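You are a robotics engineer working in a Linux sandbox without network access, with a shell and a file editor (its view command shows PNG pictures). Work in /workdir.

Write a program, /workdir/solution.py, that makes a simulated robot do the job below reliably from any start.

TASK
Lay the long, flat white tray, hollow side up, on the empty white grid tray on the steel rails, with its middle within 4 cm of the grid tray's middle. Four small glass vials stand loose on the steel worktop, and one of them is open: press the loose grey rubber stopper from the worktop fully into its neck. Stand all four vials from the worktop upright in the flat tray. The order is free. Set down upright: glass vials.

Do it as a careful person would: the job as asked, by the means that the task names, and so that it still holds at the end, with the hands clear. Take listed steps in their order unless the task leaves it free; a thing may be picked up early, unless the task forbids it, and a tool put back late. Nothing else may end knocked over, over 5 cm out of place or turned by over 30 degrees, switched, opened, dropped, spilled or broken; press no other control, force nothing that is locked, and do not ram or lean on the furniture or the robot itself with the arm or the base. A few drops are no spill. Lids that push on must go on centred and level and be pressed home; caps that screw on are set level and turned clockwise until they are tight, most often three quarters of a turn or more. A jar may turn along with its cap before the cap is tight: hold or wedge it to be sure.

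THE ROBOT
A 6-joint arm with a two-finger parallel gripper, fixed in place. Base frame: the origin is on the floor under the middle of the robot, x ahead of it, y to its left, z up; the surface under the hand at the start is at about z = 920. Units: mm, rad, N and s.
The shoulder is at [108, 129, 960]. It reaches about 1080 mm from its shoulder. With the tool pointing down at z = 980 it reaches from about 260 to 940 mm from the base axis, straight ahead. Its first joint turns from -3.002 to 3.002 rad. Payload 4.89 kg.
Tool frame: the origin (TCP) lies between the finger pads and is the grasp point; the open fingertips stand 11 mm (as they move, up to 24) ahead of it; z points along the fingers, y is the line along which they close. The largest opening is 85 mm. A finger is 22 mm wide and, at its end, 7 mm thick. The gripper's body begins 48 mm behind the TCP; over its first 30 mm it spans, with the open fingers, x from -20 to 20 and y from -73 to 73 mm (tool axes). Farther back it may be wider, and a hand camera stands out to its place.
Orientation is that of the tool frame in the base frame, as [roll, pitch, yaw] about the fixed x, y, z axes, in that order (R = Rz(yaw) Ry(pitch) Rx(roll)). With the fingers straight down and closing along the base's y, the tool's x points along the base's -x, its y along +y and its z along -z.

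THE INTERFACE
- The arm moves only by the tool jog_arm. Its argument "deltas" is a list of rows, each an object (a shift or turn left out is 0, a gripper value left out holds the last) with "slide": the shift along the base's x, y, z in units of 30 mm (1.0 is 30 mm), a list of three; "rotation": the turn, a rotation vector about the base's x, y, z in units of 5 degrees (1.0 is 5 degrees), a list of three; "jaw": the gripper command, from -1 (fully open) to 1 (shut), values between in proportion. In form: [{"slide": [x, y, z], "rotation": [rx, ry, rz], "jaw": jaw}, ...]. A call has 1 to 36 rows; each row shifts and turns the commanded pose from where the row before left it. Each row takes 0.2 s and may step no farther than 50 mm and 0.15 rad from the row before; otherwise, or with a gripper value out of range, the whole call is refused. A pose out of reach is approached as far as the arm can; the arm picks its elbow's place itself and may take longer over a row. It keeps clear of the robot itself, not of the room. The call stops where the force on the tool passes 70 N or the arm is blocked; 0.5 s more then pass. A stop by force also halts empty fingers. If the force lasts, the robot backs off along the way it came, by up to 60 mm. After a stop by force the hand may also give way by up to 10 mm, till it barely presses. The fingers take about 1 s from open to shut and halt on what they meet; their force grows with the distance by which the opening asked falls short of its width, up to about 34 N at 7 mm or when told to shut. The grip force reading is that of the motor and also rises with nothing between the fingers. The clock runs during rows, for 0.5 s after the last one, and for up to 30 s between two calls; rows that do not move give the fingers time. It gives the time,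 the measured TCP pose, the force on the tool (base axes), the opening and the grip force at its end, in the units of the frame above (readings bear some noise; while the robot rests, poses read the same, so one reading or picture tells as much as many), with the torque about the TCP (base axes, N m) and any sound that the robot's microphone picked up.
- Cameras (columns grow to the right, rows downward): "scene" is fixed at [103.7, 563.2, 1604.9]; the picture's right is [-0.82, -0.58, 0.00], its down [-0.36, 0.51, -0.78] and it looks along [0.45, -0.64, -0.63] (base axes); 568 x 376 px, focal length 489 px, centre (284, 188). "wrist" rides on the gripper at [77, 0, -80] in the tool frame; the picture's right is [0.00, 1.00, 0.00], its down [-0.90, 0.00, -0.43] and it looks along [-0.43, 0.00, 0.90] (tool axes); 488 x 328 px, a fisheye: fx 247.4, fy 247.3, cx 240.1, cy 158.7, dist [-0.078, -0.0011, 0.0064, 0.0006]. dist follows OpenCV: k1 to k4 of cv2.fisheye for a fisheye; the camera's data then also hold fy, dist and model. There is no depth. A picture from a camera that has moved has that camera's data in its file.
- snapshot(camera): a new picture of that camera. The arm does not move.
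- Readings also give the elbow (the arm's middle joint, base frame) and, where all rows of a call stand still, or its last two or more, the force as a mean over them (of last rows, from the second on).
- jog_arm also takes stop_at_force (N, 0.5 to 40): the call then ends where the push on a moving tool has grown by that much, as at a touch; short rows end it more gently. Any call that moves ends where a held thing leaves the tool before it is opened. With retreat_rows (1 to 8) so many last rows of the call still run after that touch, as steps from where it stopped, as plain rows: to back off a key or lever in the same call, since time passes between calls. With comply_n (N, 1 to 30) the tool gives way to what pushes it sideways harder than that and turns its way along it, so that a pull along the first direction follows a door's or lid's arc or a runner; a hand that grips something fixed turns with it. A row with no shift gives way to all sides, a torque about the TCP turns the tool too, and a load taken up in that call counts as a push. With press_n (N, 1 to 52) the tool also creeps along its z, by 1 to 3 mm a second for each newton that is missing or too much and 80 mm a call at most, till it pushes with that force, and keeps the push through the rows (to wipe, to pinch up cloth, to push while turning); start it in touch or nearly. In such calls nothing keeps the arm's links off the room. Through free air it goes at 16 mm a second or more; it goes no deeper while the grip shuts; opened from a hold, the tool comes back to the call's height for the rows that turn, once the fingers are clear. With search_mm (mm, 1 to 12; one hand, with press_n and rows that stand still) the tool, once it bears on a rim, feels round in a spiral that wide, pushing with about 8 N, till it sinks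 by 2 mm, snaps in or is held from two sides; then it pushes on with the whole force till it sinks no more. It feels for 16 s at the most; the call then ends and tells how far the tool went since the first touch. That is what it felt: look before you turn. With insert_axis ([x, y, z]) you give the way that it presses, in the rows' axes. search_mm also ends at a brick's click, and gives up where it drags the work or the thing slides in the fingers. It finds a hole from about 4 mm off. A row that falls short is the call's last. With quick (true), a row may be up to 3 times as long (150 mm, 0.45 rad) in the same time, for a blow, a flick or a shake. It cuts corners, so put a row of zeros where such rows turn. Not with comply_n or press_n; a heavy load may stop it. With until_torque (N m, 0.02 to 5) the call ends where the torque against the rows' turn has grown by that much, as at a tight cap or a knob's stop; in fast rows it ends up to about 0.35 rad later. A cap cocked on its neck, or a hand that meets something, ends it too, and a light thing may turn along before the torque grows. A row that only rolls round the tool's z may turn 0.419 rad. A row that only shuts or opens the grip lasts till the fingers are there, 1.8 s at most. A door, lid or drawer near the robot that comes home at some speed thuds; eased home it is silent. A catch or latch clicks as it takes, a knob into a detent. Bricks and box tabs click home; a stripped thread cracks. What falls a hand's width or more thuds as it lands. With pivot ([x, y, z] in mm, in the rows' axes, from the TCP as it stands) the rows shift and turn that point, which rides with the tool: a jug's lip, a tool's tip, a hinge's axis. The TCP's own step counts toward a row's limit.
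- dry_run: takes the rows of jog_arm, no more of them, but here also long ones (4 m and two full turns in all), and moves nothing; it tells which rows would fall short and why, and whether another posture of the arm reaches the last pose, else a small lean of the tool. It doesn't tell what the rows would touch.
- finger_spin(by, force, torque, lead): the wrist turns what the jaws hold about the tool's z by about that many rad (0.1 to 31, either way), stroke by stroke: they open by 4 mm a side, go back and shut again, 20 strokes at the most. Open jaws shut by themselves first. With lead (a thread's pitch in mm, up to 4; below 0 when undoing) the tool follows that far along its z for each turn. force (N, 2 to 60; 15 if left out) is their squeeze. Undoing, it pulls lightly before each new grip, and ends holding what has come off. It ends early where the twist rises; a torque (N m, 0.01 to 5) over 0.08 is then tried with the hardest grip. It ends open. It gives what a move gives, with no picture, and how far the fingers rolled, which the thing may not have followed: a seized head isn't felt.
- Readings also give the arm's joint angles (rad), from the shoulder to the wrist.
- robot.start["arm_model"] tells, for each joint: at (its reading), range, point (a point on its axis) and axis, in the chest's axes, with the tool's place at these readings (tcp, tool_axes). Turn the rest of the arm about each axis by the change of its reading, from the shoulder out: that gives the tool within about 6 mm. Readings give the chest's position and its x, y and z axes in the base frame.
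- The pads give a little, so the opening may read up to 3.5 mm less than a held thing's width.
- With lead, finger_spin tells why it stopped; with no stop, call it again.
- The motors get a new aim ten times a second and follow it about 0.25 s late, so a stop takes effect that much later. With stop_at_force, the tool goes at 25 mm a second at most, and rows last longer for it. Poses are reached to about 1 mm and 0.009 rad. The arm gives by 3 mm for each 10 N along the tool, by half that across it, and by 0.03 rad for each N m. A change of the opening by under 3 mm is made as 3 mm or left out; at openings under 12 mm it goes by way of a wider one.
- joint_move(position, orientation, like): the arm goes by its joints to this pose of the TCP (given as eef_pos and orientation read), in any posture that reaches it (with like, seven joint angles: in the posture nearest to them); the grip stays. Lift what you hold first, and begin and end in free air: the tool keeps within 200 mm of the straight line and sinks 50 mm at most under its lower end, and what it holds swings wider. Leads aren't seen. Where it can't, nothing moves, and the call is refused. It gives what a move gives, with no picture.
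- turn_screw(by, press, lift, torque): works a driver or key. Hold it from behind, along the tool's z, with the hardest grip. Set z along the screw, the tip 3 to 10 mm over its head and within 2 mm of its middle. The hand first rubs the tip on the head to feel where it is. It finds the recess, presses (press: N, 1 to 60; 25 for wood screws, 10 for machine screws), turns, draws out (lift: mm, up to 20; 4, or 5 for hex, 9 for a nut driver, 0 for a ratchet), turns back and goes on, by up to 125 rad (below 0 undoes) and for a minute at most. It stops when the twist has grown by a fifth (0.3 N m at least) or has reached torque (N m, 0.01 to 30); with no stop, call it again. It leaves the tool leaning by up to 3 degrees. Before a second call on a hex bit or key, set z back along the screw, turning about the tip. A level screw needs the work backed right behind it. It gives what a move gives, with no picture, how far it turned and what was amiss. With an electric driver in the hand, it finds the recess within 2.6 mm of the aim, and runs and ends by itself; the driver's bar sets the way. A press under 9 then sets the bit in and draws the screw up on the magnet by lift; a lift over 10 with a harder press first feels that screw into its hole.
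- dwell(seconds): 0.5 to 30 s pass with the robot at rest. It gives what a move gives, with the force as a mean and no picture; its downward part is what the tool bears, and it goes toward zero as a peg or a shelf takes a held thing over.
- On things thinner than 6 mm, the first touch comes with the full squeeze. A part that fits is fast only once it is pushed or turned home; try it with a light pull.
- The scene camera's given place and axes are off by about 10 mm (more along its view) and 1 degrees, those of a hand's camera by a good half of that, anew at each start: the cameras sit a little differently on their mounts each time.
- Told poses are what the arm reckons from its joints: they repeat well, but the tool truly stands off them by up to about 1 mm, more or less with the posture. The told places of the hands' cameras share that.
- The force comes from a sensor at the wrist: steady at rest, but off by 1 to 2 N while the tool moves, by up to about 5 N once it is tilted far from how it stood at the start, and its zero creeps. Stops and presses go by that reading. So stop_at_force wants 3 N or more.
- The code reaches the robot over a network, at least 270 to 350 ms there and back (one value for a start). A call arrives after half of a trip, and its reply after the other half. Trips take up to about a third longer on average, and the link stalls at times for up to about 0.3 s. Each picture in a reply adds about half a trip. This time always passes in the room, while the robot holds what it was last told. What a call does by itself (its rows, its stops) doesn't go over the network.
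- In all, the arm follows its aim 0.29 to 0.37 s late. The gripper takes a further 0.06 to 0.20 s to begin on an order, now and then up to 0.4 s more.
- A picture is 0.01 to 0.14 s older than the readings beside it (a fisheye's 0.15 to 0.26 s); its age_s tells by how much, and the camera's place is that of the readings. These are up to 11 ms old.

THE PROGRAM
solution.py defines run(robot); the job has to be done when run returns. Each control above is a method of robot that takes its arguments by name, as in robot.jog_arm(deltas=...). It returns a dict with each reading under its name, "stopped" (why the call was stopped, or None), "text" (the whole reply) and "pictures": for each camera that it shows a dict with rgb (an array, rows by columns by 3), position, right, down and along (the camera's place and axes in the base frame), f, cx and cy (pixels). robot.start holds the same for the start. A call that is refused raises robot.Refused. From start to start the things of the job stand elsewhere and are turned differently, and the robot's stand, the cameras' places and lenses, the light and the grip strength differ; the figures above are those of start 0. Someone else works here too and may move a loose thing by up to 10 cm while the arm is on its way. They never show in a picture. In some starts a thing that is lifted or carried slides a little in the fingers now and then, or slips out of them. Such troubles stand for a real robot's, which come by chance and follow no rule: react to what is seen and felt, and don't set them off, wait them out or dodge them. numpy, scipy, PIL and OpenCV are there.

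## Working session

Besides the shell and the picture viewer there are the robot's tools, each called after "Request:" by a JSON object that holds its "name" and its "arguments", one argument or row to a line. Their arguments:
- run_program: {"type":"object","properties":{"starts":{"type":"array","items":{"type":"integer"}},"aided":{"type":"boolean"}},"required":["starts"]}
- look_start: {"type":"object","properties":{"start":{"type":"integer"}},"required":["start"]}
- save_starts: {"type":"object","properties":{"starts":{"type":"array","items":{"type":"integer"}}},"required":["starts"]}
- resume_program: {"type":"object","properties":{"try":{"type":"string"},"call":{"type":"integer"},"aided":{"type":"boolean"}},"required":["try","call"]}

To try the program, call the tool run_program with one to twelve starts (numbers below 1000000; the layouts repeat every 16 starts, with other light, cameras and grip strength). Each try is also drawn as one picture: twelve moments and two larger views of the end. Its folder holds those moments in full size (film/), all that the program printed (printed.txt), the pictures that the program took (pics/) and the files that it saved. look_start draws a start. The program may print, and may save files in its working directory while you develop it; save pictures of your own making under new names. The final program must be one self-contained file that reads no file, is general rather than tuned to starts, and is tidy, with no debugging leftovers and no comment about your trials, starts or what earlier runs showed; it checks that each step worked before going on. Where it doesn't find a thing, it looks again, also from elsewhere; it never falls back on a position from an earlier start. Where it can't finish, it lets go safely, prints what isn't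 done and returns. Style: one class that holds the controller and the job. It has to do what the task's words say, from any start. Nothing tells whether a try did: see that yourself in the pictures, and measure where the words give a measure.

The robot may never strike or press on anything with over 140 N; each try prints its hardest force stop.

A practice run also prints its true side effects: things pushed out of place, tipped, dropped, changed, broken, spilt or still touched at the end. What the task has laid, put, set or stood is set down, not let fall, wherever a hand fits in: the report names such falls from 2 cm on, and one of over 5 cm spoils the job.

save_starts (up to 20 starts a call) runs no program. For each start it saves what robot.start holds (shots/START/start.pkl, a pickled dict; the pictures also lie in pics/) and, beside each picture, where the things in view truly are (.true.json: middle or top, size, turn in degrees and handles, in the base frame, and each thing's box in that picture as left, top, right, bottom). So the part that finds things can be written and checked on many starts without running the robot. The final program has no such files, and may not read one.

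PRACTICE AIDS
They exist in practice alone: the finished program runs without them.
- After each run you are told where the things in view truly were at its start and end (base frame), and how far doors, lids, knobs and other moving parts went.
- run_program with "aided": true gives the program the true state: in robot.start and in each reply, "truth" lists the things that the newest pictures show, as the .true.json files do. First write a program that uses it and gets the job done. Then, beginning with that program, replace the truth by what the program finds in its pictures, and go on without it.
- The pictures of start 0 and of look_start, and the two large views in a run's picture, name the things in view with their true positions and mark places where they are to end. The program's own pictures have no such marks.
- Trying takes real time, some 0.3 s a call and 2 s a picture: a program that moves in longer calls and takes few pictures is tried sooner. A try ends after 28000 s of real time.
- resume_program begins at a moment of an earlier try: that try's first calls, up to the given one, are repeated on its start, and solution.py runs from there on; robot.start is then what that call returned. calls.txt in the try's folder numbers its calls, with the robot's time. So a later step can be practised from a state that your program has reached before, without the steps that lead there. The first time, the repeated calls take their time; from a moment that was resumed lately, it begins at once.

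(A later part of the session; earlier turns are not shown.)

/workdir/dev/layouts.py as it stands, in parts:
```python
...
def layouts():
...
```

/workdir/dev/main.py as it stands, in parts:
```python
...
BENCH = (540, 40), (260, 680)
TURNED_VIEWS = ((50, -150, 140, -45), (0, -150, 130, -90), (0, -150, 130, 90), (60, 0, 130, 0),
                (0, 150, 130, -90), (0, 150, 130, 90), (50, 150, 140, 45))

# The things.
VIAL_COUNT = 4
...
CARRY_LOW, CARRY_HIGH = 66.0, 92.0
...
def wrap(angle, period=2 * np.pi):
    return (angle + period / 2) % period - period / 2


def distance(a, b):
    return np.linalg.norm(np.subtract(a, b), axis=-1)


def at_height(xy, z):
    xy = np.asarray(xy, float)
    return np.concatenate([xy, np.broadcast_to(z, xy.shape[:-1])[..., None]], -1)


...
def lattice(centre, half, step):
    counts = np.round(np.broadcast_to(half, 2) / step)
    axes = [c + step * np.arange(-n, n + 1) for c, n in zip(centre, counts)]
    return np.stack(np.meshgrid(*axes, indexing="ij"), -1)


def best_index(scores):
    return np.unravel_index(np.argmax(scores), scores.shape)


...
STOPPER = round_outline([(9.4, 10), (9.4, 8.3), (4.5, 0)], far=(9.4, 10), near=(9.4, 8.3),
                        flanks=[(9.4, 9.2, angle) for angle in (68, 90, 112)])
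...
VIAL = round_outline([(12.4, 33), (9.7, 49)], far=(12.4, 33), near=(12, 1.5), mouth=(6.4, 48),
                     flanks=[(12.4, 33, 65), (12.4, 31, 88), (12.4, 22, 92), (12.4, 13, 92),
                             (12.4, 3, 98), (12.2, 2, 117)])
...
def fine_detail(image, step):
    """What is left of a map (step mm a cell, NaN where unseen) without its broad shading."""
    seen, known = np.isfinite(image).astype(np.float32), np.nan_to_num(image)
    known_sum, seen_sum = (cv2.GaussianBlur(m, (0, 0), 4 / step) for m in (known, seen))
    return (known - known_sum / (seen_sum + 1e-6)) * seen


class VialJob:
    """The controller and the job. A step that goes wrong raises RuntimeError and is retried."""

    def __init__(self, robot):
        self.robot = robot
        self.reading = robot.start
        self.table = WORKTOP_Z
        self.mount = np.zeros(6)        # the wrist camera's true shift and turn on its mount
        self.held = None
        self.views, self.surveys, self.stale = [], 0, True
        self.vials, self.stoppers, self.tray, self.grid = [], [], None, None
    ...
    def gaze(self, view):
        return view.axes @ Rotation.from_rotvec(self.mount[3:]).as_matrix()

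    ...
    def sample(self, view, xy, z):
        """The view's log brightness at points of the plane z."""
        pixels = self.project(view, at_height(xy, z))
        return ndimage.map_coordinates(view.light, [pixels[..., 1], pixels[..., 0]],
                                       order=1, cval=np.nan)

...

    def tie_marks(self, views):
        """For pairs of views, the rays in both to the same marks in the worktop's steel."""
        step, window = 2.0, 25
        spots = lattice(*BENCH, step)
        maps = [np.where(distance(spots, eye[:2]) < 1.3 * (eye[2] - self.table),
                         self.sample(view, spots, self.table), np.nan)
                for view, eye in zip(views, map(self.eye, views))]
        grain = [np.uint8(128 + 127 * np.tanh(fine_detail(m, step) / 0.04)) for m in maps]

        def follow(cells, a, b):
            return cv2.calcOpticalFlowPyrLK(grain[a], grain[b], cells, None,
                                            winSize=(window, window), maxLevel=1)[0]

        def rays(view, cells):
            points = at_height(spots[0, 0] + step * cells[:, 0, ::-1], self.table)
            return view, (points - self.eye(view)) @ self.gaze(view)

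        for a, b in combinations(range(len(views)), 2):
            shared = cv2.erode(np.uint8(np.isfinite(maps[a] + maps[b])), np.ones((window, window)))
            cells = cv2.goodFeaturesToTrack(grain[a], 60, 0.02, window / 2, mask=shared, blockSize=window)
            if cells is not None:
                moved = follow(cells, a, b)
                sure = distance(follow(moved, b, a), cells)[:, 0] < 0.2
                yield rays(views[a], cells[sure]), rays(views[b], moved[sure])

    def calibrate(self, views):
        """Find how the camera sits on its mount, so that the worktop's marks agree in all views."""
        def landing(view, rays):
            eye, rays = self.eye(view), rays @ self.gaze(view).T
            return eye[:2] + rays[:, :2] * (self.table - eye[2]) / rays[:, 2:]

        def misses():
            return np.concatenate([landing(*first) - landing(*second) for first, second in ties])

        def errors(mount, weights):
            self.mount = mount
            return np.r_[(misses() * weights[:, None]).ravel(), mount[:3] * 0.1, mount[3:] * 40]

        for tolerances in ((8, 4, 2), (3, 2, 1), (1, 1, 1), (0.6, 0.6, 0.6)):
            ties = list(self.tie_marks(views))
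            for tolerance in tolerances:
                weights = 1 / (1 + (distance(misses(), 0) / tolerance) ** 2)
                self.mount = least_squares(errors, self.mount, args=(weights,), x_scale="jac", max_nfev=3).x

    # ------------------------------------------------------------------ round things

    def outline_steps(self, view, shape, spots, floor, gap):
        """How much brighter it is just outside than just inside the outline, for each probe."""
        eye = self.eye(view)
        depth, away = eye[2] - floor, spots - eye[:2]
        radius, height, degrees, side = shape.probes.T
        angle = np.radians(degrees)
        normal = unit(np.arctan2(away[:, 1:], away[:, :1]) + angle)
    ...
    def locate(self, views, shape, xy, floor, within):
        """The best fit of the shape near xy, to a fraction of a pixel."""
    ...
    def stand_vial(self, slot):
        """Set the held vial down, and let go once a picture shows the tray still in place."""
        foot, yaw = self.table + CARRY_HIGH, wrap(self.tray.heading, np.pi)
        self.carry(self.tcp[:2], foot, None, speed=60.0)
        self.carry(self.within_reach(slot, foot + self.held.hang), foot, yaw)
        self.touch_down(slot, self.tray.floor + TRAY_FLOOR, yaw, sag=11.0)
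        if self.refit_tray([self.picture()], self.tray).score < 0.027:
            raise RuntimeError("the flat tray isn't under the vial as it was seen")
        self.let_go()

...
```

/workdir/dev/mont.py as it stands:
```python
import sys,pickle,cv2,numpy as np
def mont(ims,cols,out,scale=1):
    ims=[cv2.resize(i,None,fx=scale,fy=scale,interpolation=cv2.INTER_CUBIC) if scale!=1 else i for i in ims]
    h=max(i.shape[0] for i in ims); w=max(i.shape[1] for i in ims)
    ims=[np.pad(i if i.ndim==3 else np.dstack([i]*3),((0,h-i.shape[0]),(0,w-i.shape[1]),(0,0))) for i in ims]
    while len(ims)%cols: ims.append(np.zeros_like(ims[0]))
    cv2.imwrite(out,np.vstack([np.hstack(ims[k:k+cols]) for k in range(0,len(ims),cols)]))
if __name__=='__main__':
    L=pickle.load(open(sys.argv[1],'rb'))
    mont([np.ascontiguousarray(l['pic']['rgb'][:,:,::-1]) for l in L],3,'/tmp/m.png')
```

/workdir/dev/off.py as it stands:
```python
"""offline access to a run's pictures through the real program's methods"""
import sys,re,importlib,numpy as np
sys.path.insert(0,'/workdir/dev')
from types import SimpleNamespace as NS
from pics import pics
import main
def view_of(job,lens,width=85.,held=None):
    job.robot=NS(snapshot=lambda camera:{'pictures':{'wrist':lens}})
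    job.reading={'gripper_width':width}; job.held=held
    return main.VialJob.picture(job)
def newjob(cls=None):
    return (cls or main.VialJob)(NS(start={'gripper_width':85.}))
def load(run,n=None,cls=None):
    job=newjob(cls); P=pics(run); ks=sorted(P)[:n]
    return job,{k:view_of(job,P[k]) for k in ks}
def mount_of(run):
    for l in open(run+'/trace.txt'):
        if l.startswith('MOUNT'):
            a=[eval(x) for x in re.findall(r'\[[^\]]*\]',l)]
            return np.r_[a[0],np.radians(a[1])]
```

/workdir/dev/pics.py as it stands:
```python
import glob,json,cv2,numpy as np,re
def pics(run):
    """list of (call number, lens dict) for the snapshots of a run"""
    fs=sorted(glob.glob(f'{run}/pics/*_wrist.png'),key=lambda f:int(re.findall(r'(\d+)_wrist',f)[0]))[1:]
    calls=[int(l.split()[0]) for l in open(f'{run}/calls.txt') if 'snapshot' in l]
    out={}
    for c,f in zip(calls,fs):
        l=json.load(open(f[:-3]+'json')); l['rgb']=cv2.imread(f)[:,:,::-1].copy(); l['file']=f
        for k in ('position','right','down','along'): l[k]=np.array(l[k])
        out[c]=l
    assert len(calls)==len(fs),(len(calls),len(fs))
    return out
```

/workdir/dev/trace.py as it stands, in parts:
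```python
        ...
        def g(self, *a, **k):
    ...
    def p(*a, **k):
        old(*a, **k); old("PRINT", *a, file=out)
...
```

```bash
cd /workdir && cat > /tmp/t1.py <<'E'
import sys; sys.path.insert(0,'/workdir/dev')
from off import *
from main import *
from mont import mont
np.set_printoptions(suppress=True,precision=2,linewidth=200)
for run in sys.argv[1:]:
    job,V=load(run,19); views=list(V.values())
    job.mount=mount_of(run)
    idx={id(v):i for i,v in enumerate(views)}
    def landing(view, rays):
        eye, rays = job.eye(view), rays @ job.gaze(view).T
        return eye[:2] + rays[:, :2] * (job.table - eye[2]) / rays[:, 2:]
    out=[]
    for a,b in job.tie_marks(views):
        i,j=idx[id(a[0])],idx[id(b[0])]
        if i<7 and len(a[1]):
            m=landing(*a)-landing(*b); out.append(f"{i}-{j}:{len(m)}/{(distance(m,0)<1).sum()}")
    print(run,*out)
mont([v.lens['rgb'][:,:,::-1] for v in views[:9]],3,'/tmp/m.png',0.8)
E
python3 /tmp/t1.py runs/021_start57 runs/021_start54 runs/021_start59 runs/021_start58
```

```text
runs/021_start57 0-1:12/2 0-2:4/0 0-3:3/1 0-5:1/0 0-6:2/0 0-8:1/1 0-9:3/1 0-10:3/3 0-11:1/0 0-14:4/1 0-15:9/0 0-16:5/1 1-2:6/2 1-3:6/3 1-8:9/6 1-9:8/5 1-10:13/4 1-11:9/4 1-12:1/0 1-13:1/0 1-14:4/3 1-15:11/4 1-16:12/5 1-17:3/2 2-3:5/3 2-4:2/2 2-8:5/3 2-9:1/0 2-10:6/0 2-11:8/2 2-12:4/0 2-13:4/0 2-14:14/6 2-15:3/1 2-16:8/2 2-17:2/2 3-4:12/12 3-5:10/9 3-6:10/8 3-7:6/6 3-8:6/5 3-9:2/1 3-10:8/8 3-11:2/2 3-14:5/3 3-15:14/12 3-16:13/7 3-17:8/7 3-18:7/1 4-5:9/7 4-6:7/5 4-7:10/6 4-8:8/5 4-9:3/1 4-10:7/6 4-11:3/2 4-14:4/3 4-15:7/6 4-16:6/5 4-17:7/6 4-18:4/2 5-6:14/9 5-7:10/10 5-8:9/7 5-9:6/4 5-10:10/7 5-11:2/0 5-14:1/1 5-15:6/5 5-16:7/4 5-17:5/4 5-18:5/3 6-7:3/3 6-8:2/0 6-9:4/2 6-10:4/3 6-14:2/2 6-15:5/3 6-16:3/1 6-17:3/1 6-18:2/2
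runs/021_start54 0-1:13/0 0-3:14/0 0-5:1/0 0-6:1/0 0-9:4/0 0-10:8/0 0-11:1/0 0-12:1/0 0-13:5/0 0-14:6/0 0-15:14/0 0-16:12/0 0-17:3/0 1-3:3/0 1-8:2/0 1-9:2/0 1-10:3/0 1-11:3/0 1-13:3/0 1-14:6/0 1-15:4/0 1-16:2/0 1-17:2/0 2-3:1/0 2-9:2/0 2-10:4/0 2-11:4/0 2-12:3/0 2-13:1/0 2-14:5/0 2-15:2/0 2-16:2/0 2-17:1/0 3-4:7/0 3-5:7/0 3-6:12/0 3-7:3/1 3-8:4/0 3-9:11/3 3-10:9/5 3-12:1/1 3-13:8/8 3-14:8/7 3-15:24/19 3-16:23/19 3-17:10/9 3-18:10/9 4-5:3/0 4-6:6/0 4-7:1/0 4-9:3/0 4-10:4/0 4-15:3/0 4-16:1/0 4-17:2/0 4-18:4/0 5-6:9/0 5-8:4/1 5-9:8/0 5-10:6/0 5-11:1/0 5-15:4/0 5-16:7/0 5-17:5/0 5-18:4/0 6-7:5/0 6-8:2/0 6-9:11/0 6-10:3/0 6-14:1/0 6-15:6/0 6-16:18/0 6-17:9/0 6-18:3/0
runs/021_start59 0-1:18/0 0-2:5/0 0-3:2/0 0-9:5/0 0-10:9/0 0-11:1/0 0-12:1/0 0-14:3/0 0-15:6/0 0-16:2/0 0-17:2/0 1-2:7/0 1-3:3/0 1-6:2/0 1-8:2/0 1-9:6/0 1-10:6/0 1-11:2/0 1-12:1/0 1-13:1/0 1-14:2/0 1-15:5/0 1-16:4/0 1-17:2/0 2-3:3/0 2-4:2/0 2-8:4/0 2-9:7/1 2-10:4/0 2-11:3/1 2-12:1/0 2-13:5/0 2-14:9/1 2-15:12/0 2-16:10/0 2-17:3/0 3-4:5/0 3-5:3/0 3-6:8/0 3-7:3/2 3-8:5/3 3-10:7/6 3-11:3/2 3-13:1/0 3-14:3/2 3-15:12/9 3-16:11/7 3-17:6/5 3-18:8/7 4-5:2/0 4-7:5/0 4-8:4/0 4-9:4/0 4-10:2/0 4-14:3/0 4-15:3/0 4-16:3/0 4-17:6/0 4-18:3/0 5-6:15/0 5-7:4/0 5-8:7/0 5-9:6/0 5-10:11/0 5-11:3/0 5-15:2/0 5-16:7/0 5-17:4/0 5-18:1/0 6-7:3/0 6-8:2/0 6-9:3/0 6-10:3/0 6-15:7/0 6-16:4/0 6-17:3/0 6-18:1/0
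runs/021_start58 0-1:8/0 0-2:2/0 0-3:4/0 0-9:1/0 0-11:1/0 0-13:1/0 0-14:1/0 0-15:4/0 0-16:2/0 0-17:2/0 1-2:2/0 1-6:4/1 1-8:1/0 1-10:2/0 1-11:2/0 1-14:4/0 1-15:2/0 1-16:3/0 1-17:1/0 2-3:1/0 2-8:1/0 2-9:1/0 2-10:1/0 2-11:1/0 2-12:1/0 2-13:4/1 2-14:2/0 2-15:1/0 2-16:2/0 3-4:1/0 3-6:2/0 3-7:1/1 3-8:3/3 3-9:3/2 3-10:2/2 3-11:3/3 3-12:1/0 3-13:1/0 3-14:3/3 3-15:14/11 3-16:12/8 3-17:6/3 3-18:6/6 4-5:1/0 4-6:1/0 4-7:1/0 4-8:1/0 4-9:1/0 4-16:1/0 4-17:1/0 5-6:4/0 5-9:1/0 5-15:1/1 6-9:2/0 6-10:2/0 6-14:2/0 6-15:5/0 6-16:4/0 6-17:4/0 6-18:4/0
```

```bash
cd /workdir && python3 - <<'E'
s=open('dev/main.py').read()
a=s.index('    def tie_marks(self, views):'); b=s.index('    def calibrate(self, views):')
s=s[:a]+'''    def grain_pairs(self, views):
        """For pairs of views that overlap: both, their maps of the steel's marks, and the overlap."""
        spots, seen, maps = lattice(*BENCH, GRAIN_STEP), [], []
        for view, eye in zip(views, map(self.eye, views)):
            steep = distance(spots, eye[:2]) < 1.3 * (eye[2] - self.table)
            light = np.full(steep.shape, np.nan, np.float32)
            light[steep] = self.sample(view, spots[steep], self.table)
            seen.append(np.isfinite(light))
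            maps.append(np.tanh(fine_detail(light, GRAIN_STEP) / 0.04))
        for a, b in combinations(range(len(views)), 2):
            shared = cv2.erode(np.uint8(seen[a] & seen[b]), np.ones((GRAIN_WINDOW, GRAIN_WINDOW)))
            if shared.any():
                yield (views[a], views[b]), (maps[a], maps[b]), shared

    def worktop_rays(self, view, cells):
        """The rays, in the camera's axes, to cells of a map of the steel's marks."""
        xy = lattice(*BENCH, GRAIN_STEP)[0, 0] + GRAIN_STEP * cells
        return (at_height(xy, self.table) - self.eye(view)) @ self.gaze(view)

    def rough_mount(self, views):
        """Try all shifts of the camera on its mount, and keep the one that lines the maps up best."""
        shifts, margin, votes = np.indices((33, 33, 33)).reshape(3, -1).T * 2.0 - 32, 40, 0.0
        for pair, (first, second), shared in self.grain_pairs(views):
            drifts = []
            for view in pair:
                ray = self.gaze(view) @ self.worktop_rays(view, np.argwhere(shared).mean(0))
                moves = shifts @ view.axes.T
                drifts.append(moves[:, :2] - moves[:, 2:] * ray[:2] / ray[2])
            fits = cv2.matchTemplate(np.pad(second, margin), first, cv2.TM_CCORR)
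            votes += ndimage.map_coordinates(fits, margin + np.subtract(*drifts).T / GRAIN_STEP, order=1)
        self.mount[:3] += shifts[np.argmax(votes)]

    def tie_marks(self, views):
        """For pairs of views, the rays in both to the same marks."""
        def follow(cells, start, end):
            return cv2.calcOpticalFlowPyrLK(start, end, cells, None, winSize=(GRAIN_WINDOW,) * 2, maxLevel=1)[0]

        for pair, maps, shared in self.grain_pairs(views):
            first, second = np.uint8(128 + 127 * np.array(maps))
            cells = cv2.goodFeaturesToTrack(first, 60, 0.02, GRAIN_WINDOW / 2, mask=shared, blockSize=GRAIN_WINDOW)
            if cells is not None:
                moved = follow(cells, first, second)
                sure = distance(follow(moved, second, first), cells)[:, 0] < 0.2
                yield [(view, self.worktop_rays(view, found[sure, 0, ::-1]))
                       for view, found in zip(pair, (cells, moved))]

'''+s[b:]
s=s.replace('''        for tolerances in ((8, 4, 2), (3, 2, 1)''','''        self.rough_mount(views)
        for tolerances in ((8, 4, 2), (3, 2, 1)''')
s=s.replace('''                (0, 150, 130, -90), (0, 150, 130, 90), (50, 150, 140, 45))
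''','''                (0, 150, 130, -90), (0, 150, 130, 90), (50, 150, 140, 45))
GRAIN_STEP, GRAIN_WINDOW = 2.0, 25      # mm a cell, and cells across a mark in the steel
''')
open('dev/main.py','w').write(s)
E
cat > dev/ev_cal.py <<'E'
"""calibration on stored runs; args: n perturbations, prefixes"""
import sys,glob,time,pickle,os; sys.path.insert(0,'/workdir/dev')
from off import *
from main import *
from layouts import layouts
np.set_printoptions(suppress=True,precision=1,linewidth=200)
cv2.setNumThreads(1)
LAY=layouts(); rng=np.random.default_rng(0); seen=set()
def inliers(job,views):
    idx={id(v):i for i,v in enumerate(views)}; n=k=0
    def landing(view, rays):
        eye, rays = job.eye(view), rays @ job.gaze(view).T
        return eye[:2] + rays[:, :2] * (job.table - eye[2]) / rays[:, 2:]
    for a,b in job.tie_marks(views):
        if abs(a[0].axes[0,0]-b[0].axes[0,0])>0.3:
            m=distance(landing(*a),landing(*b)); n+=len(m); k+=(m<1).sum()
    return k,n
for run in sorted(sum((glob.glob(f'runs/{p}*') for p in sys.argv[2:]),[])):
    s=int(run.split('start')[1])
    if s in seen: continue
    try: job,V=load(run,19); old=mount_of(run); assert len(V)==19 and old is not None
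    except Exception as e: continue
    seen.add(s); views=list(V.values()); t=time.time()
    job.rough_mount(views); rough=job.mount[:3].copy(); job.mount=np.zeros(6); t=time.time()
    job.calibrate(views); t=time.time()-t; ref=job.mount.copy()
    xy=np.array(LAY[s%16].get('stopper',(0,0))); err=job.locate(views[7:],STOPPER,xy,920.,6).xy-xy
    line=f"{run[5:]:12} rough {rough} new {ref[:3]} {np.degrees(ref[3:])} vs old {distance(ref[:3],old[:3]):.1f} stopper err {err} inl {inliers(job,views)} {t:.0f}s"
    for _ in range(int(sys.argv[1])):
        job.mount=ref+np.r_[rng.normal(size=3)*(9,9,12),np.radians(rng.normal(size=3)*0.7)].clip(-28,28); p=job.mount-ref
        job.calibrate(views); d=distance(job.mount[:3],ref[:3]); line+=f" {d:.1f}"+(f"!{p[:3]}{np.degrees(p[3:])}" if d>1 else '')
    print(line,flush=True)
E
time python3 dev/ev_cal.py 0 021
```

```text
021_start50  rough [ 0.  4. -2.] new [ 2.2  1.5 -1.1] [-0.1 -0.7  0.1] vs old 0.0 stopper err [0.  0.3] inl (np.int64(92), 197) 6s
021_start51  rough [ -8.   2. -10.] new [-8.   1.8 -8.9] [-0.1 -0.2  0.2] vs old 0.0 stopper err [-0.1 -0.7] inl (np.int64(278), 426) 6s
021_start52  rough [  0.   2. -10.] new [ -1.7   2.8 -10.5] [0.3 0.  0.1] vs old 0.1 stopper err [-0.5 -0.4] inl (np.int64(212), 442) 6s
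021_start53  rough [ 4. -4. -6.] new [ 2.8 -2.6 -6.1] [ 0.2  0.1 -0.1] vs old 0.0 stopper err [ 1.  -0.6] inl (np.int64(239), 355) 5s
021_start54  rough [  8.  -8. -10.] new [  8.3  -7.2 -10.1] [ 0.1  0.1 -0.2] vs old 9.7 stopper err [0.  0.4] inl (np.int64(202), 402) 5s
021_start55  rough [ 0.  4. -4.] new [ 0.4  1.5 -3.3] [-0.1  0.   0.1] vs old 0.0 stopper err [-8.4 -8.4] inl (np.int64(297), 403) 5s
021_start56  rough [  2.   6. -10.] new [ 1.   6.5 -9.4] [-0.1  0.3  0.2] vs old 0.0 stopper err [-8.4 -8.4] inl (np.int64(236), 388) 6s
021_start57  rough [ 4. -2. -8.] new [ 1.4 -0.2 -6.7] [ 0.3  0.5 -0.1] vs old 0.0 stopper err [0.  0.7] inl (np.int64(209), 386) 5s
021_start58  rough [ 6. 12.  8.] new [5.  9.5 7.5] [-0.3 -0.1  0.2] vs old 16.4 stopper err [-8.4 -8.4] inl (np.int64(166), 278) 5s
021_start59  rough [-8. 12.  0.] new [-7.3  9.3  0.1] [-0.5 -0.1 -0.1] vs old 9.8 stopper err [-0.7 -0.2] inl (np.int64(172), 344) 6s
021_start60  rough [-4.  0. -4.] new [ 0.7 -1.  -2. ] [-0.2 -0.4 -0.9] vs old 0.0 stopper err [-0.1 -0.2] inl (np.int64(350), 533) 6s
021_start61  rough [-4.  6.  4.] new [-1.1  2.8  7.8] [-0.  -0.6  0.5] vs old 0.0 stopper err [-1.1 -0.4] inl (np.int64(168), 292) 6s
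real	1m45.447s
user	1m57.580s
sys	0m1.643s
```

```bash
cd /workdir && python3 - <<'E'
s=open('dev/ev_cal.py').read()
s=s.replace('''xy=np.array(LAY[s%16].get('stopper',(0,0))); err=job.locate(views[7:],STOPPER,xy,920.,6).xy-xy''','''err=np.median([job.locate(views[7:],VIAL,np.array(xy),920.,6).xy-xy for xy in LAY[s%16]['vials']],0)''')
s=s.replace('return k,n','return int(k),n').replace("stopper err","err")
open('dev/ev_cal.py','w').write(s)
E
export OMP_NUM_THREADS=1 OPENBLAS_NUM_THREADS=1
(python3 dev/ev_cal.py 4 021 013 > /tmp/c1.txt &  python3 dev/ev_cal.py 4 011 012 014 016 017 018 019 020 > /tmp/c2.txt; wait) ; cat /tmp/c1.txt /tmp/c2.txt | sed -E 's/rough \[[^]]*\] //'
```

```text
Still running in the background as job /tmp/bash_jobs.1000/7bcdf26cbf4d (pid 5590).
```

```bash
cat /tmp/bash_jobs.1000/7bcdf26cbf4d/stdout /tmp/bash_jobs.1000/7bcdf26cbf4d/stderr | cut -c1-220
```

```text
013_start10  new [-2.8  2.4  4.3] [-0.2  0.1  0.1] vs old 0.0 err [-0.6 -0.8] inl (180, 261) 9s 0.0 0.0 0.0 0.0
013_start13  new [-1.2  6.8  2.5] [-0.3  0.1 -0.5] vs old 0.0 err [0.7 0.2] inl (126, 254) 6s 0.0 0.0 16.2![-5.9 -1.2  9.4][ 1.  -0.9  1.1] 0.0
013_start14  new [ 8.2  1.8 -3.6] [-0.3 -0.   0.7] vs old 0.1 err [ 0.3 -0.4] inl (211, 355) 6s 0.0 0.0 0.0 0.0
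013_start27  new [-4.3  1.4 14.6] [ 0.2 -0.1  0.1] vs old 13.7 err [-2.6  2.4] inl (11, 231) 6s 3.7![ 9.  -5.6 21.9][-0.9 -0.5  0.7] 13.6![ 0.4 18.   2.3][-0.4 -0.3 -0.8] 6.0![-11.5   5.7   7. ][ 0.9 -0.5  1.2] 13.6![-2.
013_start28  new [ 3.3  0.3 10.1] [ 0.1  0.1 -0.1] vs old 0.0 err [-0.2  0.2] inl (239, 307) 6s 0.0 0.0 0.0 0.0
013_start31  new [-0.1 -1.2  5. ] [0.  0.4 0.8] vs old 0.0 err [-0.1  0.3] inl (252, 412) 6s 0.0 0.0 0.0 0.0
013_start37  new [ 4.5 -2.3 -3.6] [-0.1  0.6  0.8] vs old 0.0 err [ 0.4 -0.2] inl (269, 425) 6s 0.0 0.0 0.0 0.0
013_start39  new [ 1.9  3.5 -3.2] [ 0.3 -0.1 -0. ] vs old 0.0 err [-0.3 -0.9] inl (274, 379) 6s 0.0 0.0 0.0 0.0
021_start50  new [ 2.2  1.5 -1.1] [-0.1 -0.7  0.1] vs old 0.0 err [0.5 0.4] inl (92, 197) 6s 0.1 0.0 0.0 16.4![ 1.2 20.8 -9.4][ 0.4 -0.1  0.4]
021_start51  new [-8.   1.8 -8.9] [-0.1 -0.2  0.2] vs old 0.0 err [ 0.3 -0.3] inl (278, 426) 6s 0.0 0.0 0.0 0.0
021_start52  new [ -1.7   2.8 -10.5] [0.3 0.  0.1] vs old 0.1 err [ 0.  -0.2] inl (212, 442) 6s 0.0 0.0 0.0 0.0
021_start53  new [ 2.8 -2.6 -6.1] [ 0.2  0.1 -0.1] vs old 0.0 err [ 1.  -0.6] inl (239, 355) 6s 0.0 0.0 0.0 0.0
021_start54  new [  8.3  -7.2 -10.1] [ 0.1  0.1 -0.2] vs old 9.7 err [-0.4  0.3] inl (202, 402) 6s 0.0 0.0 0.0 0.0
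021_start55  new [ 0.4  1.5 -3.3] [-0.1  0.   0.1] vs old 0.0 err [-0.2  0.4] inl (297, 403) 5s 0.0 0.0 0.0 0.0
021_start56  new [ 1.   6.5 -9.4] [-0.1  0.3  0.2] vs old 0.0 err [-1.1 -0.1] inl (236, 388) 6s 0.0 0.0 0.0 0.0
021_start57  new [ 1.4 -0.2 -6.7] [ 0.3  0.5 -0.1] vs old 0.0 err [0.2 0.3] inl (209, 386) 6s 0.0 0.0 0.0 0.0
021_start58  new [5.  9.5 7.5] [-0.3 -0.1  0.2] vs old 16.4 err [-0.1 -0.1] inl (166, 278) 6s 0.0 0.0 0.0 0.0
021_start59  new [-7.3  9.3  0.1] [-0.5 -0.1 -0.1] vs old 9.8 err [-0.5 -0. ] inl (172, 344) 6s 0.0 0.0 0.0 0.0
021_start60  new [ 0.7 -1.  -2. ] [-0.2 -0.4 -0.9] vs old 0.0 err [ 0.6 -0.3] inl (350, 533) 6s 0.0 0.0 0.0 0.0
021_start61  new [-1.1  2.8  7.8] [-0.  -0.6  0.5] vs old 0.0 err [-1.  -0.4] inl (168, 292) 6s 0.0 0.0 0.0 0.0
011_start17  new [-1.9 -0.8  1.8] [0.2 0.2 0.2] vs old 0.0 err [ 0.  -1.4] inl (278, 365) 9s 0.0 0.0 0.0 0.0
011_start21  new [ 0.8 -3.   5.6] [ 0.4 -0.2  0.1] vs old 0.0 err [-0.6  0.3] inl (235, 344) 6s 0.0 0.0 0.0 0.0
016_start10  new [-2.9  2.5  4.2] [-0.1  0.1  0.1] vs old 0.0 err [-0.6 -0.8] inl (175, 268) 6s 0.0 0.0 0.0 0.0
016_start27  new [-2.8  3.5  1.3] [-0.8 -0.5 -0. ] vs old 0.2 err [-0.7  0.7] inl (205, 383) 6s 0.0 0.0 16.4![-11.5   5.7   7. ][ 0.9 -0.5  1.2] 0.0
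016_start31  new [-0.2 -1.3  4.9] [-0.   0.4  0.8] vs old 0.0 err [-0.1  0.2] inl (252, 404) 6s 0.0 0.0 0.0 0.0
016_start37  new [ 4.5 -2.2 -3.6] [-0.1  0.6  0.8] vs old 0.0 err [ 0.4 -0.2] inl (287, 435) 6s 0.0 0.0 0.0 0.0
018_start28  new [ 3.3  0.3 10.1] [ 0.   0.1 -0.2] vs old 0.0 err [-0.1  0.3] inl (240, 330) 6s 0.0 0.0 0.0 0.0
018_start40  new [ 4.9  5.  -3.4] [ 0.1 -0.2 -0.3] vs old 0.0 err [-0.4 -1. ] inl (216, 329) 6s 0.0 0.0 0.0 0.0
018_start41  new [ 5.7 -5.9  1. ] [-0.7 -0.5 -0.1] vs old 0.0 err [ 0.5 -0.3] inl (181, 316) 6s 11.0![ 9.8 -0.5 -3.4][ 1.2 -0.9 -0.4] 0.0 0.0 0.0
018_start42  new [ 7.5 -5.5 -0.9] [ 0.3 -0.1 -1.1] vs old 0.1 err [-0.5 -0.8] inl (188, 336) 6s 0.0 12.0![-5.8  6.1 -6. ][ 1.   0.7 -0.1] 0.0 0.0
018_start43  new [ 4.4 -3.  -1.2] [-0.5  0.4  0.3] vs old 0.0 err [-0.9 -0.2] inl (220, 392) 6s 0.0 0.0 0.0 0.0
018_start44  new [-4.4 -1.1  6.4] [-0.3  0.3  0. ] vs old 0.0 err [ 0.6 -0.2] inl (283, 356) 6s 0.0 0.0 0.0 0.0
018_start45  new [-1.8  1.6  5.4] [ 0.5 -0.1 -0.3] vs old 0.0 err [ 0.5 -0.8] inl (158, 292) 6s 0.0 0.0 0.0 0.0
018_start46  new [ 0.3 -1.  -0.1] [-0.3  0.3  0.1] vs old 0.0 err [ 0.9 -0.4] inl (235, 396) 5s 0.0 0.0 0.0 0.0
018_start47  new [-5.   1.8  6.3] [-0.6 -0.5  0.2] vs old 0.0 err [0.1 0.2] inl (213, 380) 6s 0.0 0.0 0.0 0.0
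018_start48  new [-3.2 -0.7 -2.7] [ 0.  -0.2  0.6] vs old 0.0 err [-1.  -0.1] inl (243, 387) 6s 0.0 0.0 0.0 0.0
019_start49  new [ 3.2  5.  -4.8] [ 0.1 -0.2  0.9] vs old 0.0 err [0.5 0.3] inl (422, 568) 6s 0.0 0.0 0.0 0.0
020_start2   new [2.2 2.3 1.3] [-0.1  0.   0.2] vs old 0.0 err [0.8 0.6] inl (124, 248) 6s 0.0 7.4![-6.8  1.7 -5.3][ 0.5  0.7 -0.1] 0.0 0.0
```

```bash
cd /workdir && cp dev/main.py dev/main_rough.py && python3 - <<'E'
s=open('dev/main.py').read()
a=s.index('    def grain_pairs(self, views):'); b=s.index('    # ------------------------------------------------------------------ round things')
s=s[:a]+'''    def tie_marks(self, views, within):
        """For pairs of views, the rays in both to the same marks in the worktop's steel."""
        step, half = 2.0, 12
        spots, seen, grain = lattice(*BENCH, step), [], []
        for view, eye in zip(views, map(self.eye, views)):
            steep = distance(spots, eye[:2]) < 1.3 * (eye[2] - self.table)
            light = np.full(steep.shape, np.nan, np.float32)
            light[steep] = self.sample(view, spots[steep], self.table)
            seen.append(np.isfinite(light))
            grain.append(np.tanh(fine_detail(light, step) / 0.04))

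        def rays(view, cells):
            return view, (at_height(spots[0, 0] + step * cells, self.table) - self.eye(view)) @ self.gaze(view)

        for a, b in combinations(range(len(views)), 2):
            shared = cv2.erode(np.uint8(seen[a] & seen[b]), np.ones((2 * half + 1,) * 2), borderValue=0)
            corners = shared.any() and cv2.goodFeaturesToTrack(grain[a], 60, 0.02, half, mask=shared,
                                                               blockSize=2 * half + 1)
            if isinstance(corners, np.ndarray):
                cells = corners[:, 0, ::-1].astype(int)
                shifts, fits = follow_patches(grain[a], grain[b], cells, half, int(within / step))
                sure = fits > 0.45
                yield rays(views[a], cells[sure]), rays(views[b], (cells + shifts)[sure])

    def calibrate(self, views):
        """Find how the camera sits on its mount, so that the worktop's marks agree in all views."""
        def landing(view, rays):
            eye, rays = self.eye(view), rays @ self.gaze(view).T
            return eye[:2] + rays[:, :2] * (self.table - eye[2]) / rays[:, 2:]

        def misses():
            return np.concatenate([landing(*first) - landing(*second) for first, second in ties])

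        def errors(mount, weights):
            self.mount = mount
            return np.r_[(misses() * weights[:, None]).ravel(), mount[:3] * 0.1, mount[3:] * 40]

        for within, tolerances in ((60, (32, 16, 8, 6, 4)), (30, (8, 4, 3, 2)), (8, (2, 1, 1)), (4, (0.6, 0.6, 0.6))):
            ties = list(self.tie_marks(views, within))
            for tolerance in tolerances:
                weights = 1 / (1 + (distance(misses(), 0) / tolerance) ** 2)
                self.mount = least_squares(errors, self.mount, args=(weights,), x_scale="jac", max_nfev=3).x

'''+s[b:]
s=s.replace('''GRAIN_STEP, GRAIN_WINDOW = 2.0, 25      # mm a cell, and cells across a mark in the steel
''','')
s=s.replace('''

class VialJob:''','''

def follow_patches(first, second, cells, half, within):
    """How far the patches round those cells lie shifted in the second map, and how well they fit."""
    padded, shifts, fits = np.pad(second, within + 1), [], []
    for row, column in cells - half:
        patch = first[row:, column:][:2 * half + 1, :2 * half + 1]
        area = padded[row:, column:][:2 * (half + within) + 3, :2 * (half + within) + 3]
        scores = cv2.matchTemplate(area, patch, cv2.TM_CCOEFF_NORMED)
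        i, j = np.add(best_index(scores[1:-1, 1:-1]), 1)
        before, peak, after = np.transpose([scores[i - 1:i + 2, j], scores[i, j - 1:j + 2]])
        summit = (after - before) / np.maximum(4 * peak - 2 * (before + after), 1e-3)
        shifts.append(np.array([i, j]) - (within + 1) + summit.clip(-1, 1))
        fits.append(scores[i, j])
    return np.array(shifts), np.array(fits)


class VialJob:''')
open('dev/main.py','w').write(s)
e=open('dev/ev_cal.py').read()
e=e.replace("job.rough_mount(views); rough=job.mount[:3].copy(); job.mount=np.zeros(6); t=time.time()","pass").replace("rough {rough} ","").replace("job.tie_marks(views)","job.tie_marks(views,60)")
open('dev/ev_cal.py','w').write(e)
E
export OMP_NUM_THREADS=1 OPENBLAS_NUM_THREADS=1
(python3 dev/ev_cal.py 2 021_start5 > /tmp/c1.txt &  python3 dev/ev_cal.py 2 013 020_start2 018_start41 > /tmp/c2.txt; wait) ; cat /tmp/c1.txt /tmp/c2.txt
```

```text
021_start50  new [ 2.2  1.4 -1.1] [-0.1 -0.7  0.1] vs old 0.1 err [0.6 0.3] inl (142, 905) 5s 0.0 0.0
021_start51  new [-8.   1.8 -8.9] [-0.1 -0.2  0.2] vs old 0.0 err [ 0.3 -0.3] inl (324, 1039) 6s 0.0 0.0
021_start52  new [ -1.7   2.9 -10.4] [0.3 0.  0.1] vs old 0.0 err [-0.  -0.3] inl (286, 1125) 5s 0.0 0.0
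021_start53  new [ 2.7 -2.7 -6.1] [ 0.2  0.1 -0.1] vs old 0.1 err [ 1.  -0.5] inl (303, 839) 6s 0.0 0.0
021_start54  new [  8.4  -7.1 -10. ] [ 0.1  0.1 -0.2] vs old 9.6 err [-0.4  0.3] inl (193, 900) 7s 0.0 0.0
021_start55  new [ 0.4  1.6 -3.3] [-0.1  0.   0.1] vs old 0.0 err [-0.2  0.3] inl (366, 789) 5s 0.0 0.0
021_start56  new [ 1.1  6.5 -9.4] [-0.1  0.3  0.2] vs old 0.1 err [-1.1 -0. ] inl (311, 959) 6s 0.0 0.0
021_start57  new [ 1.4 -0.1 -6.7] [ 0.3  0.5 -0.2] vs old 0.1 err [0.2 0.3] inl (280, 992) 5s 0.0 0.0
021_start58  new [5.1 9.5 7.5] [-0.3 -0.1  0.2] vs old 16.4 err [-0.1 -0.1] inl (222, 970) 5s 0.0 0.0
021_start59  new [-7.3  9.3  0.1] [-0.5 -0.1 -0.1] vs old 9.8 err [-0.6 -0. ] inl (214, 1111) 6s 0.0 0.0
013_start10  new [-2.8  2.5  4.3] [-0.1  0.1  0.1] vs old 0.0 err [-0.6 -0.8] inl (244, 833) 5s 0.0 0.0
013_start13  new [-1.2  6.8  2.5] [-0.3  0.1 -0.5] vs old 0.0 err [0.7 0.2] inl (178, 799) 5s 0.0 0.0
013_start14  new [ 8.2  1.7 -3.7] [-0.3 -0.   0.7] vs old 0.1 err [ 0.3 -0.4] inl (251, 1042) 6s 0.0 0.0
013_start27  new [-2.8  3.5  1.3] [-0.8 -0.5 -0. ] vs old 0.4 err [-0.7  0.8] inl (237, 1060) 6s 0.0 0.0
013_start28  new [ 3.3  0.3 10.1] [ 0.   0.1 -0.2] vs old 0.1 err [-0.2  0.2] inl (311, 610) 5s 0.0 0.0
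013_start31  new [-0.1 -1.2  5. ] [0.  0.4 0.8] vs old 0.0 err [-0.1  0.3] inl (330, 1110) 6s 0.0 0.0
013_start37  new [ 4.5 -2.2 -3.6] [-0.1  0.6  0.8] vs old 0.1 err [ 0.4 -0.2] inl (342, 932) 7s 0.0 0.0
013_start39  new [ 1.9  3.5 -3.2] [ 0.3 -0.1 -0. ] vs old 0.0 err [-0.3 -0.9] inl (330, 758) 6s 0.0 0.0
018_start41  new [ 5.6 -5.9  1. ] [-0.7 -0.5 -0.1] vs old 0.1 err [ 0.5 -0.4] inl (215, 847) 5s 0.0 0.0
020_start2   new [2.1 2.4 1.4] [-0.1  0.   0.2] vs old 0.1 err [0.8 0.6] inl (153, 1028) 5s 0.0 0.0
```

```bash
cd /workdir; sed -i 's/rng.normal(size=3)\*(9,9,12),np.radians(rng.normal(size=3)\*0.7)\].clip(-28,28)/rng.normal(size=3)*(13,13,16),np.radians(rng.normal(size=3)*1.2)].clip(-35,35)/' dev/ev_cal.py
export OMP_NUM_THREADS=1 OPENBLAS_NUM_THREADS=1
(python3 dev/ev_cal.py 3 021 013 > /tmp/c1.txt &  python3 dev/ev_cal.py 3 011 018 019 020 > /tmp/c2.txt; wait) ; cat /tmp/c1.txt /tmp/c2.txt | sed -E 's/new .* vs old/old/' | cut -c1-200
```

```text
013_start10  old 0.0 err [-0.6 -0.8] inl (244, 833) 5s 0.0 0.0 0.0
013_start13  old 0.0 err [0.7 0.2] inl (178, 799) 5s 0.0 0.0 0.0
013_start14  old 0.1 err [ 0.3 -0.4] inl (251, 1042) 6s 0.0 0.0 0.0
013_start27  old 0.4 err [-0.7  0.8] inl (237, 1060) 6s 0.0 0.0 0.0
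013_start28  old 0.1 err [-0.2  0.2] inl (311, 610) 5s 0.0 0.0 0.0
013_start31  old 0.0 err [-0.1  0.3] inl (330, 1110) 6s 0.0 0.0 0.0
013_start37  old 0.1 err [ 0.4 -0.2] inl (342, 932) 6s 0.0 0.0 0.0
013_start39  old 0.0 err [-0.3 -0.9] inl (330, 758) 5s 0.0 0.0 0.0
021_start50  old 0.1 err [0.6 0.3] inl (142, 905) 5s 0.0 0.0 0.0
021_start51  old 0.0 err [ 0.3 -0.3] inl (324, 1039) 5s 0.0 0.0 0.0
021_start52  old 0.0 err [-0.  -0.3] inl (286, 1125) 5s 0.0 0.0 0.0
021_start53  old 0.1 err [ 1.  -0.5] inl (303, 839) 5s 0.0 0.0 0.0
021_start54  old 9.6 err [-0.4  0.3] inl (193, 900) 5s 0.0 0.0 0.0
021_start55  old 0.0 err [-0.2  0.3] inl (366, 789) 5s 0.0 0.0 0.0
021_start56  old 0.1 err [-1.1 -0. ] inl (311, 959) 5s 0.0 0.0 0.0
021_start57  old 0.1 err [0.2 0.3] inl (280, 992) 5s 0.0 0.0 0.0
021_start58  old 16.4 err [-0.1 -0.1] inl (222, 970) 5s 0.0 0.0 0.0
021_start59  old 9.8 err [-0.6 -0. ] inl (214, 1111) 7s 0.0 0.0 0.0
021_start60  old 0.0 err [ 0.6 -0.3] inl (341, 813) 8s 0.0 0.0 0.0
021_start61  old 0.1 err [-1.  -0.4] inl (178, 789) 7s 0.0 0.0 0.0
011_start17  old 0.0 err [ 0.  -1.4] inl (350, 846) 5s 0.0 0.0 0.0
011_start21  old 0.1 err [-0.6  0.3] inl (253, 735) 5s 0.0 0.0 0.0
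018_start27  old 2.2 err [-0.6  0.7] inl (254, 1069) 6s 0.0 0.0 0.0
018_start28  old 0.0 err [-0.1  0.3] inl (295, 668) 5s 0.0 0.0 0.0
018_start37  old 0.0 err [ 0.2 -0.2] inl (304, 908) 6s 0.0 0.0 0.0
018_start40  old 0.0 err [-0.4 -1. ] inl (265, 793) 6s 0.0 0.0 0.0
018_start41  old 0.1 err [ 0.5 -0.4] inl (215, 847) 4s 0.0 0.0 0.0
018_start42  old 0.0 err [-0.5 -0.7] inl (222, 1017) 5s 0.0 0.0 0.0
018_start43  old 0.1 err [-0.8 -0.2] inl (276, 1095) 5s 0.0 0.0 0.0
018_start44  old 0.0 err [ 0.8 -0.2] inl (336, 697) 4s 0.0 0.0 0.0
018_start45  old 0.0 err [ 0.5 -0.8] inl (215, 832) 5s 0.0 0.0 0.0
018_start46  old 0.1 err [ 0.9 -0.4] inl (265, 1067) 5s 0.0 0.0 0.0
018_start47  old 0.1 err [0.1 0.2] inl (251, 1067) 5s 0.0 0.0 0.0
018_start48  old 0.1 err [-1.  -0.1] inl (252, 925) 5s 0.0 0.0 0.0
019_start49  old 0.0 err [0.4 0.3] inl (436, 1092) 5s 0.0 0.0 0.0
020_start2   old 0.1 err [0.8 0.6] inl (153, 1028) 5s 0.0 0.0 0.0
```

```bash
cd /workdir && grep -B7 'vial slipped' runs/021_start59/trace.txt | cut -c1-190; python3 - <<'E'
import sys; sys.path.insert(0,'/workdir/dev')
from pics import pics
from mont import mont
import numpy as np
P=pics('runs/021_start59'); ks=sorted(P)[-15:]
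sel=sorted(ks,key=lambda k:np.hypot(*(P[k]['position'][:2]-(479,-312))))[:4]
mont([P[k]['rgb'][:,:,::-1] for k in sel],2,'/tmp/m.png',1.2)
E
```

```text
  #683 picture
    locate n1 w2 d[0.3, 0.3] s0.72
  #684 t1305 [439.0, -317.4, 956.0] att[-70.0, 0.0, -0.0] F[0.5, -0.5, -0.4] M[0.05, 0.08, 0.01] w45.3 g0.0 {'stop_at_force': 4.0}  
  #685 t1309 [439.0, -317.4, 956.0] att[-70.0, 0.0, -0.0] F[0.6, -0.4, -0.5] M[0.04, 0.1, 0.0] w21.7 g17.1   
grip -> None
pick_vial -> None
  #686 t1311 [438.6, -316.7, 1039.9] att[-70.0, -0.0, -0.0] F[0.4, 0.1, -1.1] M[-0.03, 0.07, -0.01] w15.5 g0.0  stopped in row 9: the held thing left the tool; the commanded pose is now the 
PRINT Trouble: the vial slipped out of the fingers.
--
  #981 picture
    locate n1 w2 d[-0.1, 0.1] s0.72
  #982 t1936 [475.6, -295.3, 956.6] att[-70.0, 0.0, -0.0] F[0.5, 0.3, -0.2] M[-0.08, 0.08, -0.02] w45.3 g0.0 {'stop_at_force': 4.0}  
  #983 t1940 [475.5, -295.3, 956.6] att[-70.0, 0.0, -0.0] F[0.6, 0.0, -0.1] M[-0.03, 0.09, -0.03] w21.7 g17.3   
grip -> None
pick_vial -> None
  #984 t1942 [475.3, -295.0, 1029.8] att[-70.0, -0.0, 0.0] F[0.9, 0.2, -0.9] M[-0.04, 0.12, -0.03] w15.5 g0.0  stopped in row 8: the held thing left the tool; the commanded pose is now the m
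PRINT Trouble: the vial slipped out of the fingers.
```

Request:
{"name": "save_starts", "arguments": {
  "starts": [100,101,102,103,104,105,106,107,108,109,110,111,112,113,114,115,116,117,118,119]
}}

```text
shots/100: start.pkl, pics/000_scene.true.json, pics/000_wrist.true.json
shots/101: start.pkl, pics/000_scene.true.json, pics/000_wrist.true.json
shots/102: start.pkl, pics/000_scene.true.json, pics/000_wrist.true.json
shots/103: start.pkl, pics/000_scene.true.json, pics/000_wrist.true.json
shots/104: start.pkl, pics/000_scene.true.json, pics/000_wrist.true.json
shots/105: start.pkl, pics/000_scene.true.json, pics/000_wrist.true.json
shots/106: start.pkl, pics/000_scene.true.json, pics/000_wrist.true.json
shots/107: start.pkl, pics/000_scene.true.json, pics/000_wrist.true.json
shots/108: start.pkl, pics/000_scene.true.json, pics/000_wrist.true.json
shots/109: start.pkl, pics/000_scene.true.json, pics/000_wrist.true.json
shots/110: start.pkl, pics/000_scene.true.json, pics/000_wrist.true.json
shots/111: start.pkl, pics/000_scene.true.json, pics/000_wrist.true.json
shots/112: start.pkl, pics/000_scene.true.json, pics/000_wrist.true.json
shots/113: start.pkl, pics/000_scene.true.json, pics/000_wrist.true.json
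shots/114: start.pkl, pics/000_scene.true.json, pics/000_wrist.true.json
shots/115: start.pkl, pics/000_scene.true.json, pics/000_wrist.true.json
shots/116: start.pkl, pics/000_scene.true.json, pics/000_wrist.true.json
shots/117: start.pkl, pics/000_scene.true.json, pics/000_wrist.true.json
shots/118: start.pkl, pics/000_scene.true.json, pics/000_wrist.true.json
shots/119: start.pkl, pics/000_scene.true.json, pics/000_wrist.true.json
```

```bash
cd /workdir && python3 - <<'E'
s=open('dev/main.py').read()
def rep(a,b,n=1):
    global s
    assert s.count(a)==n,(a,s.count(a))
    s=s.replace(a,b)
rep('''        """Set the held vial down, and let go once a picture shows the tray still in place."""
        foot, yaw = self.table + CARRY_HIGH, wrap(self.tray.heading, np.pi)
''','''        """Carry the held vial low, set it down, and let go once a picture shows the tray still there."""
        in_the_way = any(distance(vial.xy, 0) < distance(slot, 0) for vial in self.standing)
        foot, yaw = self.table + (CARRY_HIGH if in_the_way else CARRY_LOW), wrap(self.tray.heading, np.pi)
''')
open('dev/main.py','w').write(s)
E
cat > dev/quality.py <<'E'
import glob,re,cv2,json,sys,numpy as np
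Q={}
for f in glob.glob('/workdir/shots/*/pics/000_wrist.png')+glob.glob('/workdir/runs/*/pics/000_wrist.png'):
    s=int(re.search(r'(?:shots/|start)(\d+)/',f)[1]); im=cv2.imread(f); g=cv2.cvtColor(im,cv2.COLOR_BGR2GRAY).astype(np.float32)
    c=g[110:230,150:340]; hp=c-cv2.GaussianBlur(c,(0,0),1.2)
    gx=np.hypot(cv2.Sobel(g,5,1,0),cv2.Sobel(g,5,0,1)); g2=cv2.GaussianBlur(g,(0,0),1.5); gy=np.hypot(cv2.Sobel(g2,5,1,0),cv2.Sobel(g2,5,0,1))
    top=gy>np.percentile(gy,98)
    Q[s]=(np.median(c),(c>250).mean()*100,1.48*np.median(np.abs(hp)),gx[top].mean()/gy[top].mean(),('runs' in f) or Q.get(s,(0,)*5)[4],im[110:230,150:340].mean((0,1))[2]/im[110:230,150:340].mean((0,1))[0])
for k,name in ((0,'bright'),(1,'sat%'),(2,'noise'),(3,'sharp'),(5,'red/blue')):
    o=sorted(Q,key=lambda s:Q[s][k]); f=lambda s:f"{s}{'*' if Q[s][4] else ''}:{Q[s][k]:.2f}"
    print(name,len(o),*map(f,o[:6]),'...',f(o[len(o)//2]),'...',*map(f,o[-6:]))
E
python3 dev/quality.py
```

```text
bright 71 61*:134.00 50*:178.00 9*:191.00 25*:192.00 11*:195.00 49*:195.00 ... 14*:239.00 ... 105:255.00 7*:255.00 15*:255.00 114:255.00 58*:255.00 57*:255.00
sat% 71 8*:0.00 9*:0.00 109:0.00 104:0.00 111:0.00 4*:0.00 ... 13*:16.62 ... 114:78.33 58*:79.44 7*:82.04 119:84.20 105:84.25 15*:92.50
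noise 71 7*:0.41 119:0.46 57*:0.47 58*:0.50 114:0.54 105:0.57 ... 107:1.11 ... 110:2.61 9*:2.79 49*:2.83 11*:3.07 43*:3.28 61*:4.09
sharp 71 11*:1.44 113:1.45 18*:1.47 28*:1.48 103:1.50 115:1.51 ... 42*:1.67 ... 14*:1.80 108:1.81 101:1.83 57*:1.83 119:1.84 21*:1.84
red/blue 71 31*:0.87 17*:0.92 13*:0.93 49*:0.93 9*:0.94 104:0.94 ... 57*:1.00 ... 8*:1.05 21*:1.05 51*:1.06 43*:1.07 39*:1.07 11*:1.09
```

Request:
{"name": "save_starts", "arguments": {
  "starts": [120,121,122,123,124,125,126,127,128,129,130,131,132,133,134,135,136,137,138,139]
}}

```text
shots/120: start.pkl, pics/000_scene.true.json, pics/000_wrist.true.json
shots/121: start.pkl, pics/000_scene.true.json, pics/000_wrist.true.json
shots/122: start.pkl, pics/000_scene.true.json, pics/000_wrist.true.json
shots/123: start.pkl, pics/000_scene.true.json, pics/000_wrist.true.json
shots/124: start.pkl, pics/000_scene.true.json, pics/000_wrist.true.json
shots/125: start.pkl, pics/000_scene.true.json, pics/000_wrist.true.json
shots/126: start.pkl, pics/000_scene.true.json, pics/000_wrist.true.json
shots/127: start.pkl, pics/000_scene.true.json, pics/000_wrist.true.json
shots/128: start.pkl, pics/000_scene.true.json, pics/000_wrist.true.json
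shots/129: start.pkl, pics/000_scene.true.json, pics/000_wrist.true.json
shots/130: start.pkl, pics/000_scene.true.json, pics/000_wrist.true.json
shots/131: start.pkl, pics/000_scene.true.json, pics/000_wrist.true.json
shots/132: start.pkl, pics/000_scene.true.json, pics/000_wrist.true.json
shots/133: start.pkl, pics/000_scene.true.json, pics/000_wrist.true.json
shots/134: start.pkl, pics/000_scene.true.json, pics/000_wrist.true.json
shots/135: start.pkl, pics/000_scene.true.json, pics/000_wrist.true.json
shots/136: start.pkl, pics/000_scene.true.json, pics/000_wrist.true.json
shots/137: start.pkl, pics/000_scene.true.json, pics/000_wrist.true.json
shots/138: start.pkl, pics/000_scene.true.json, pics/000_wrist.true.json
shots/139: start.pkl, pics/000_scene.true.json, pics/000_wrist.true.json
```

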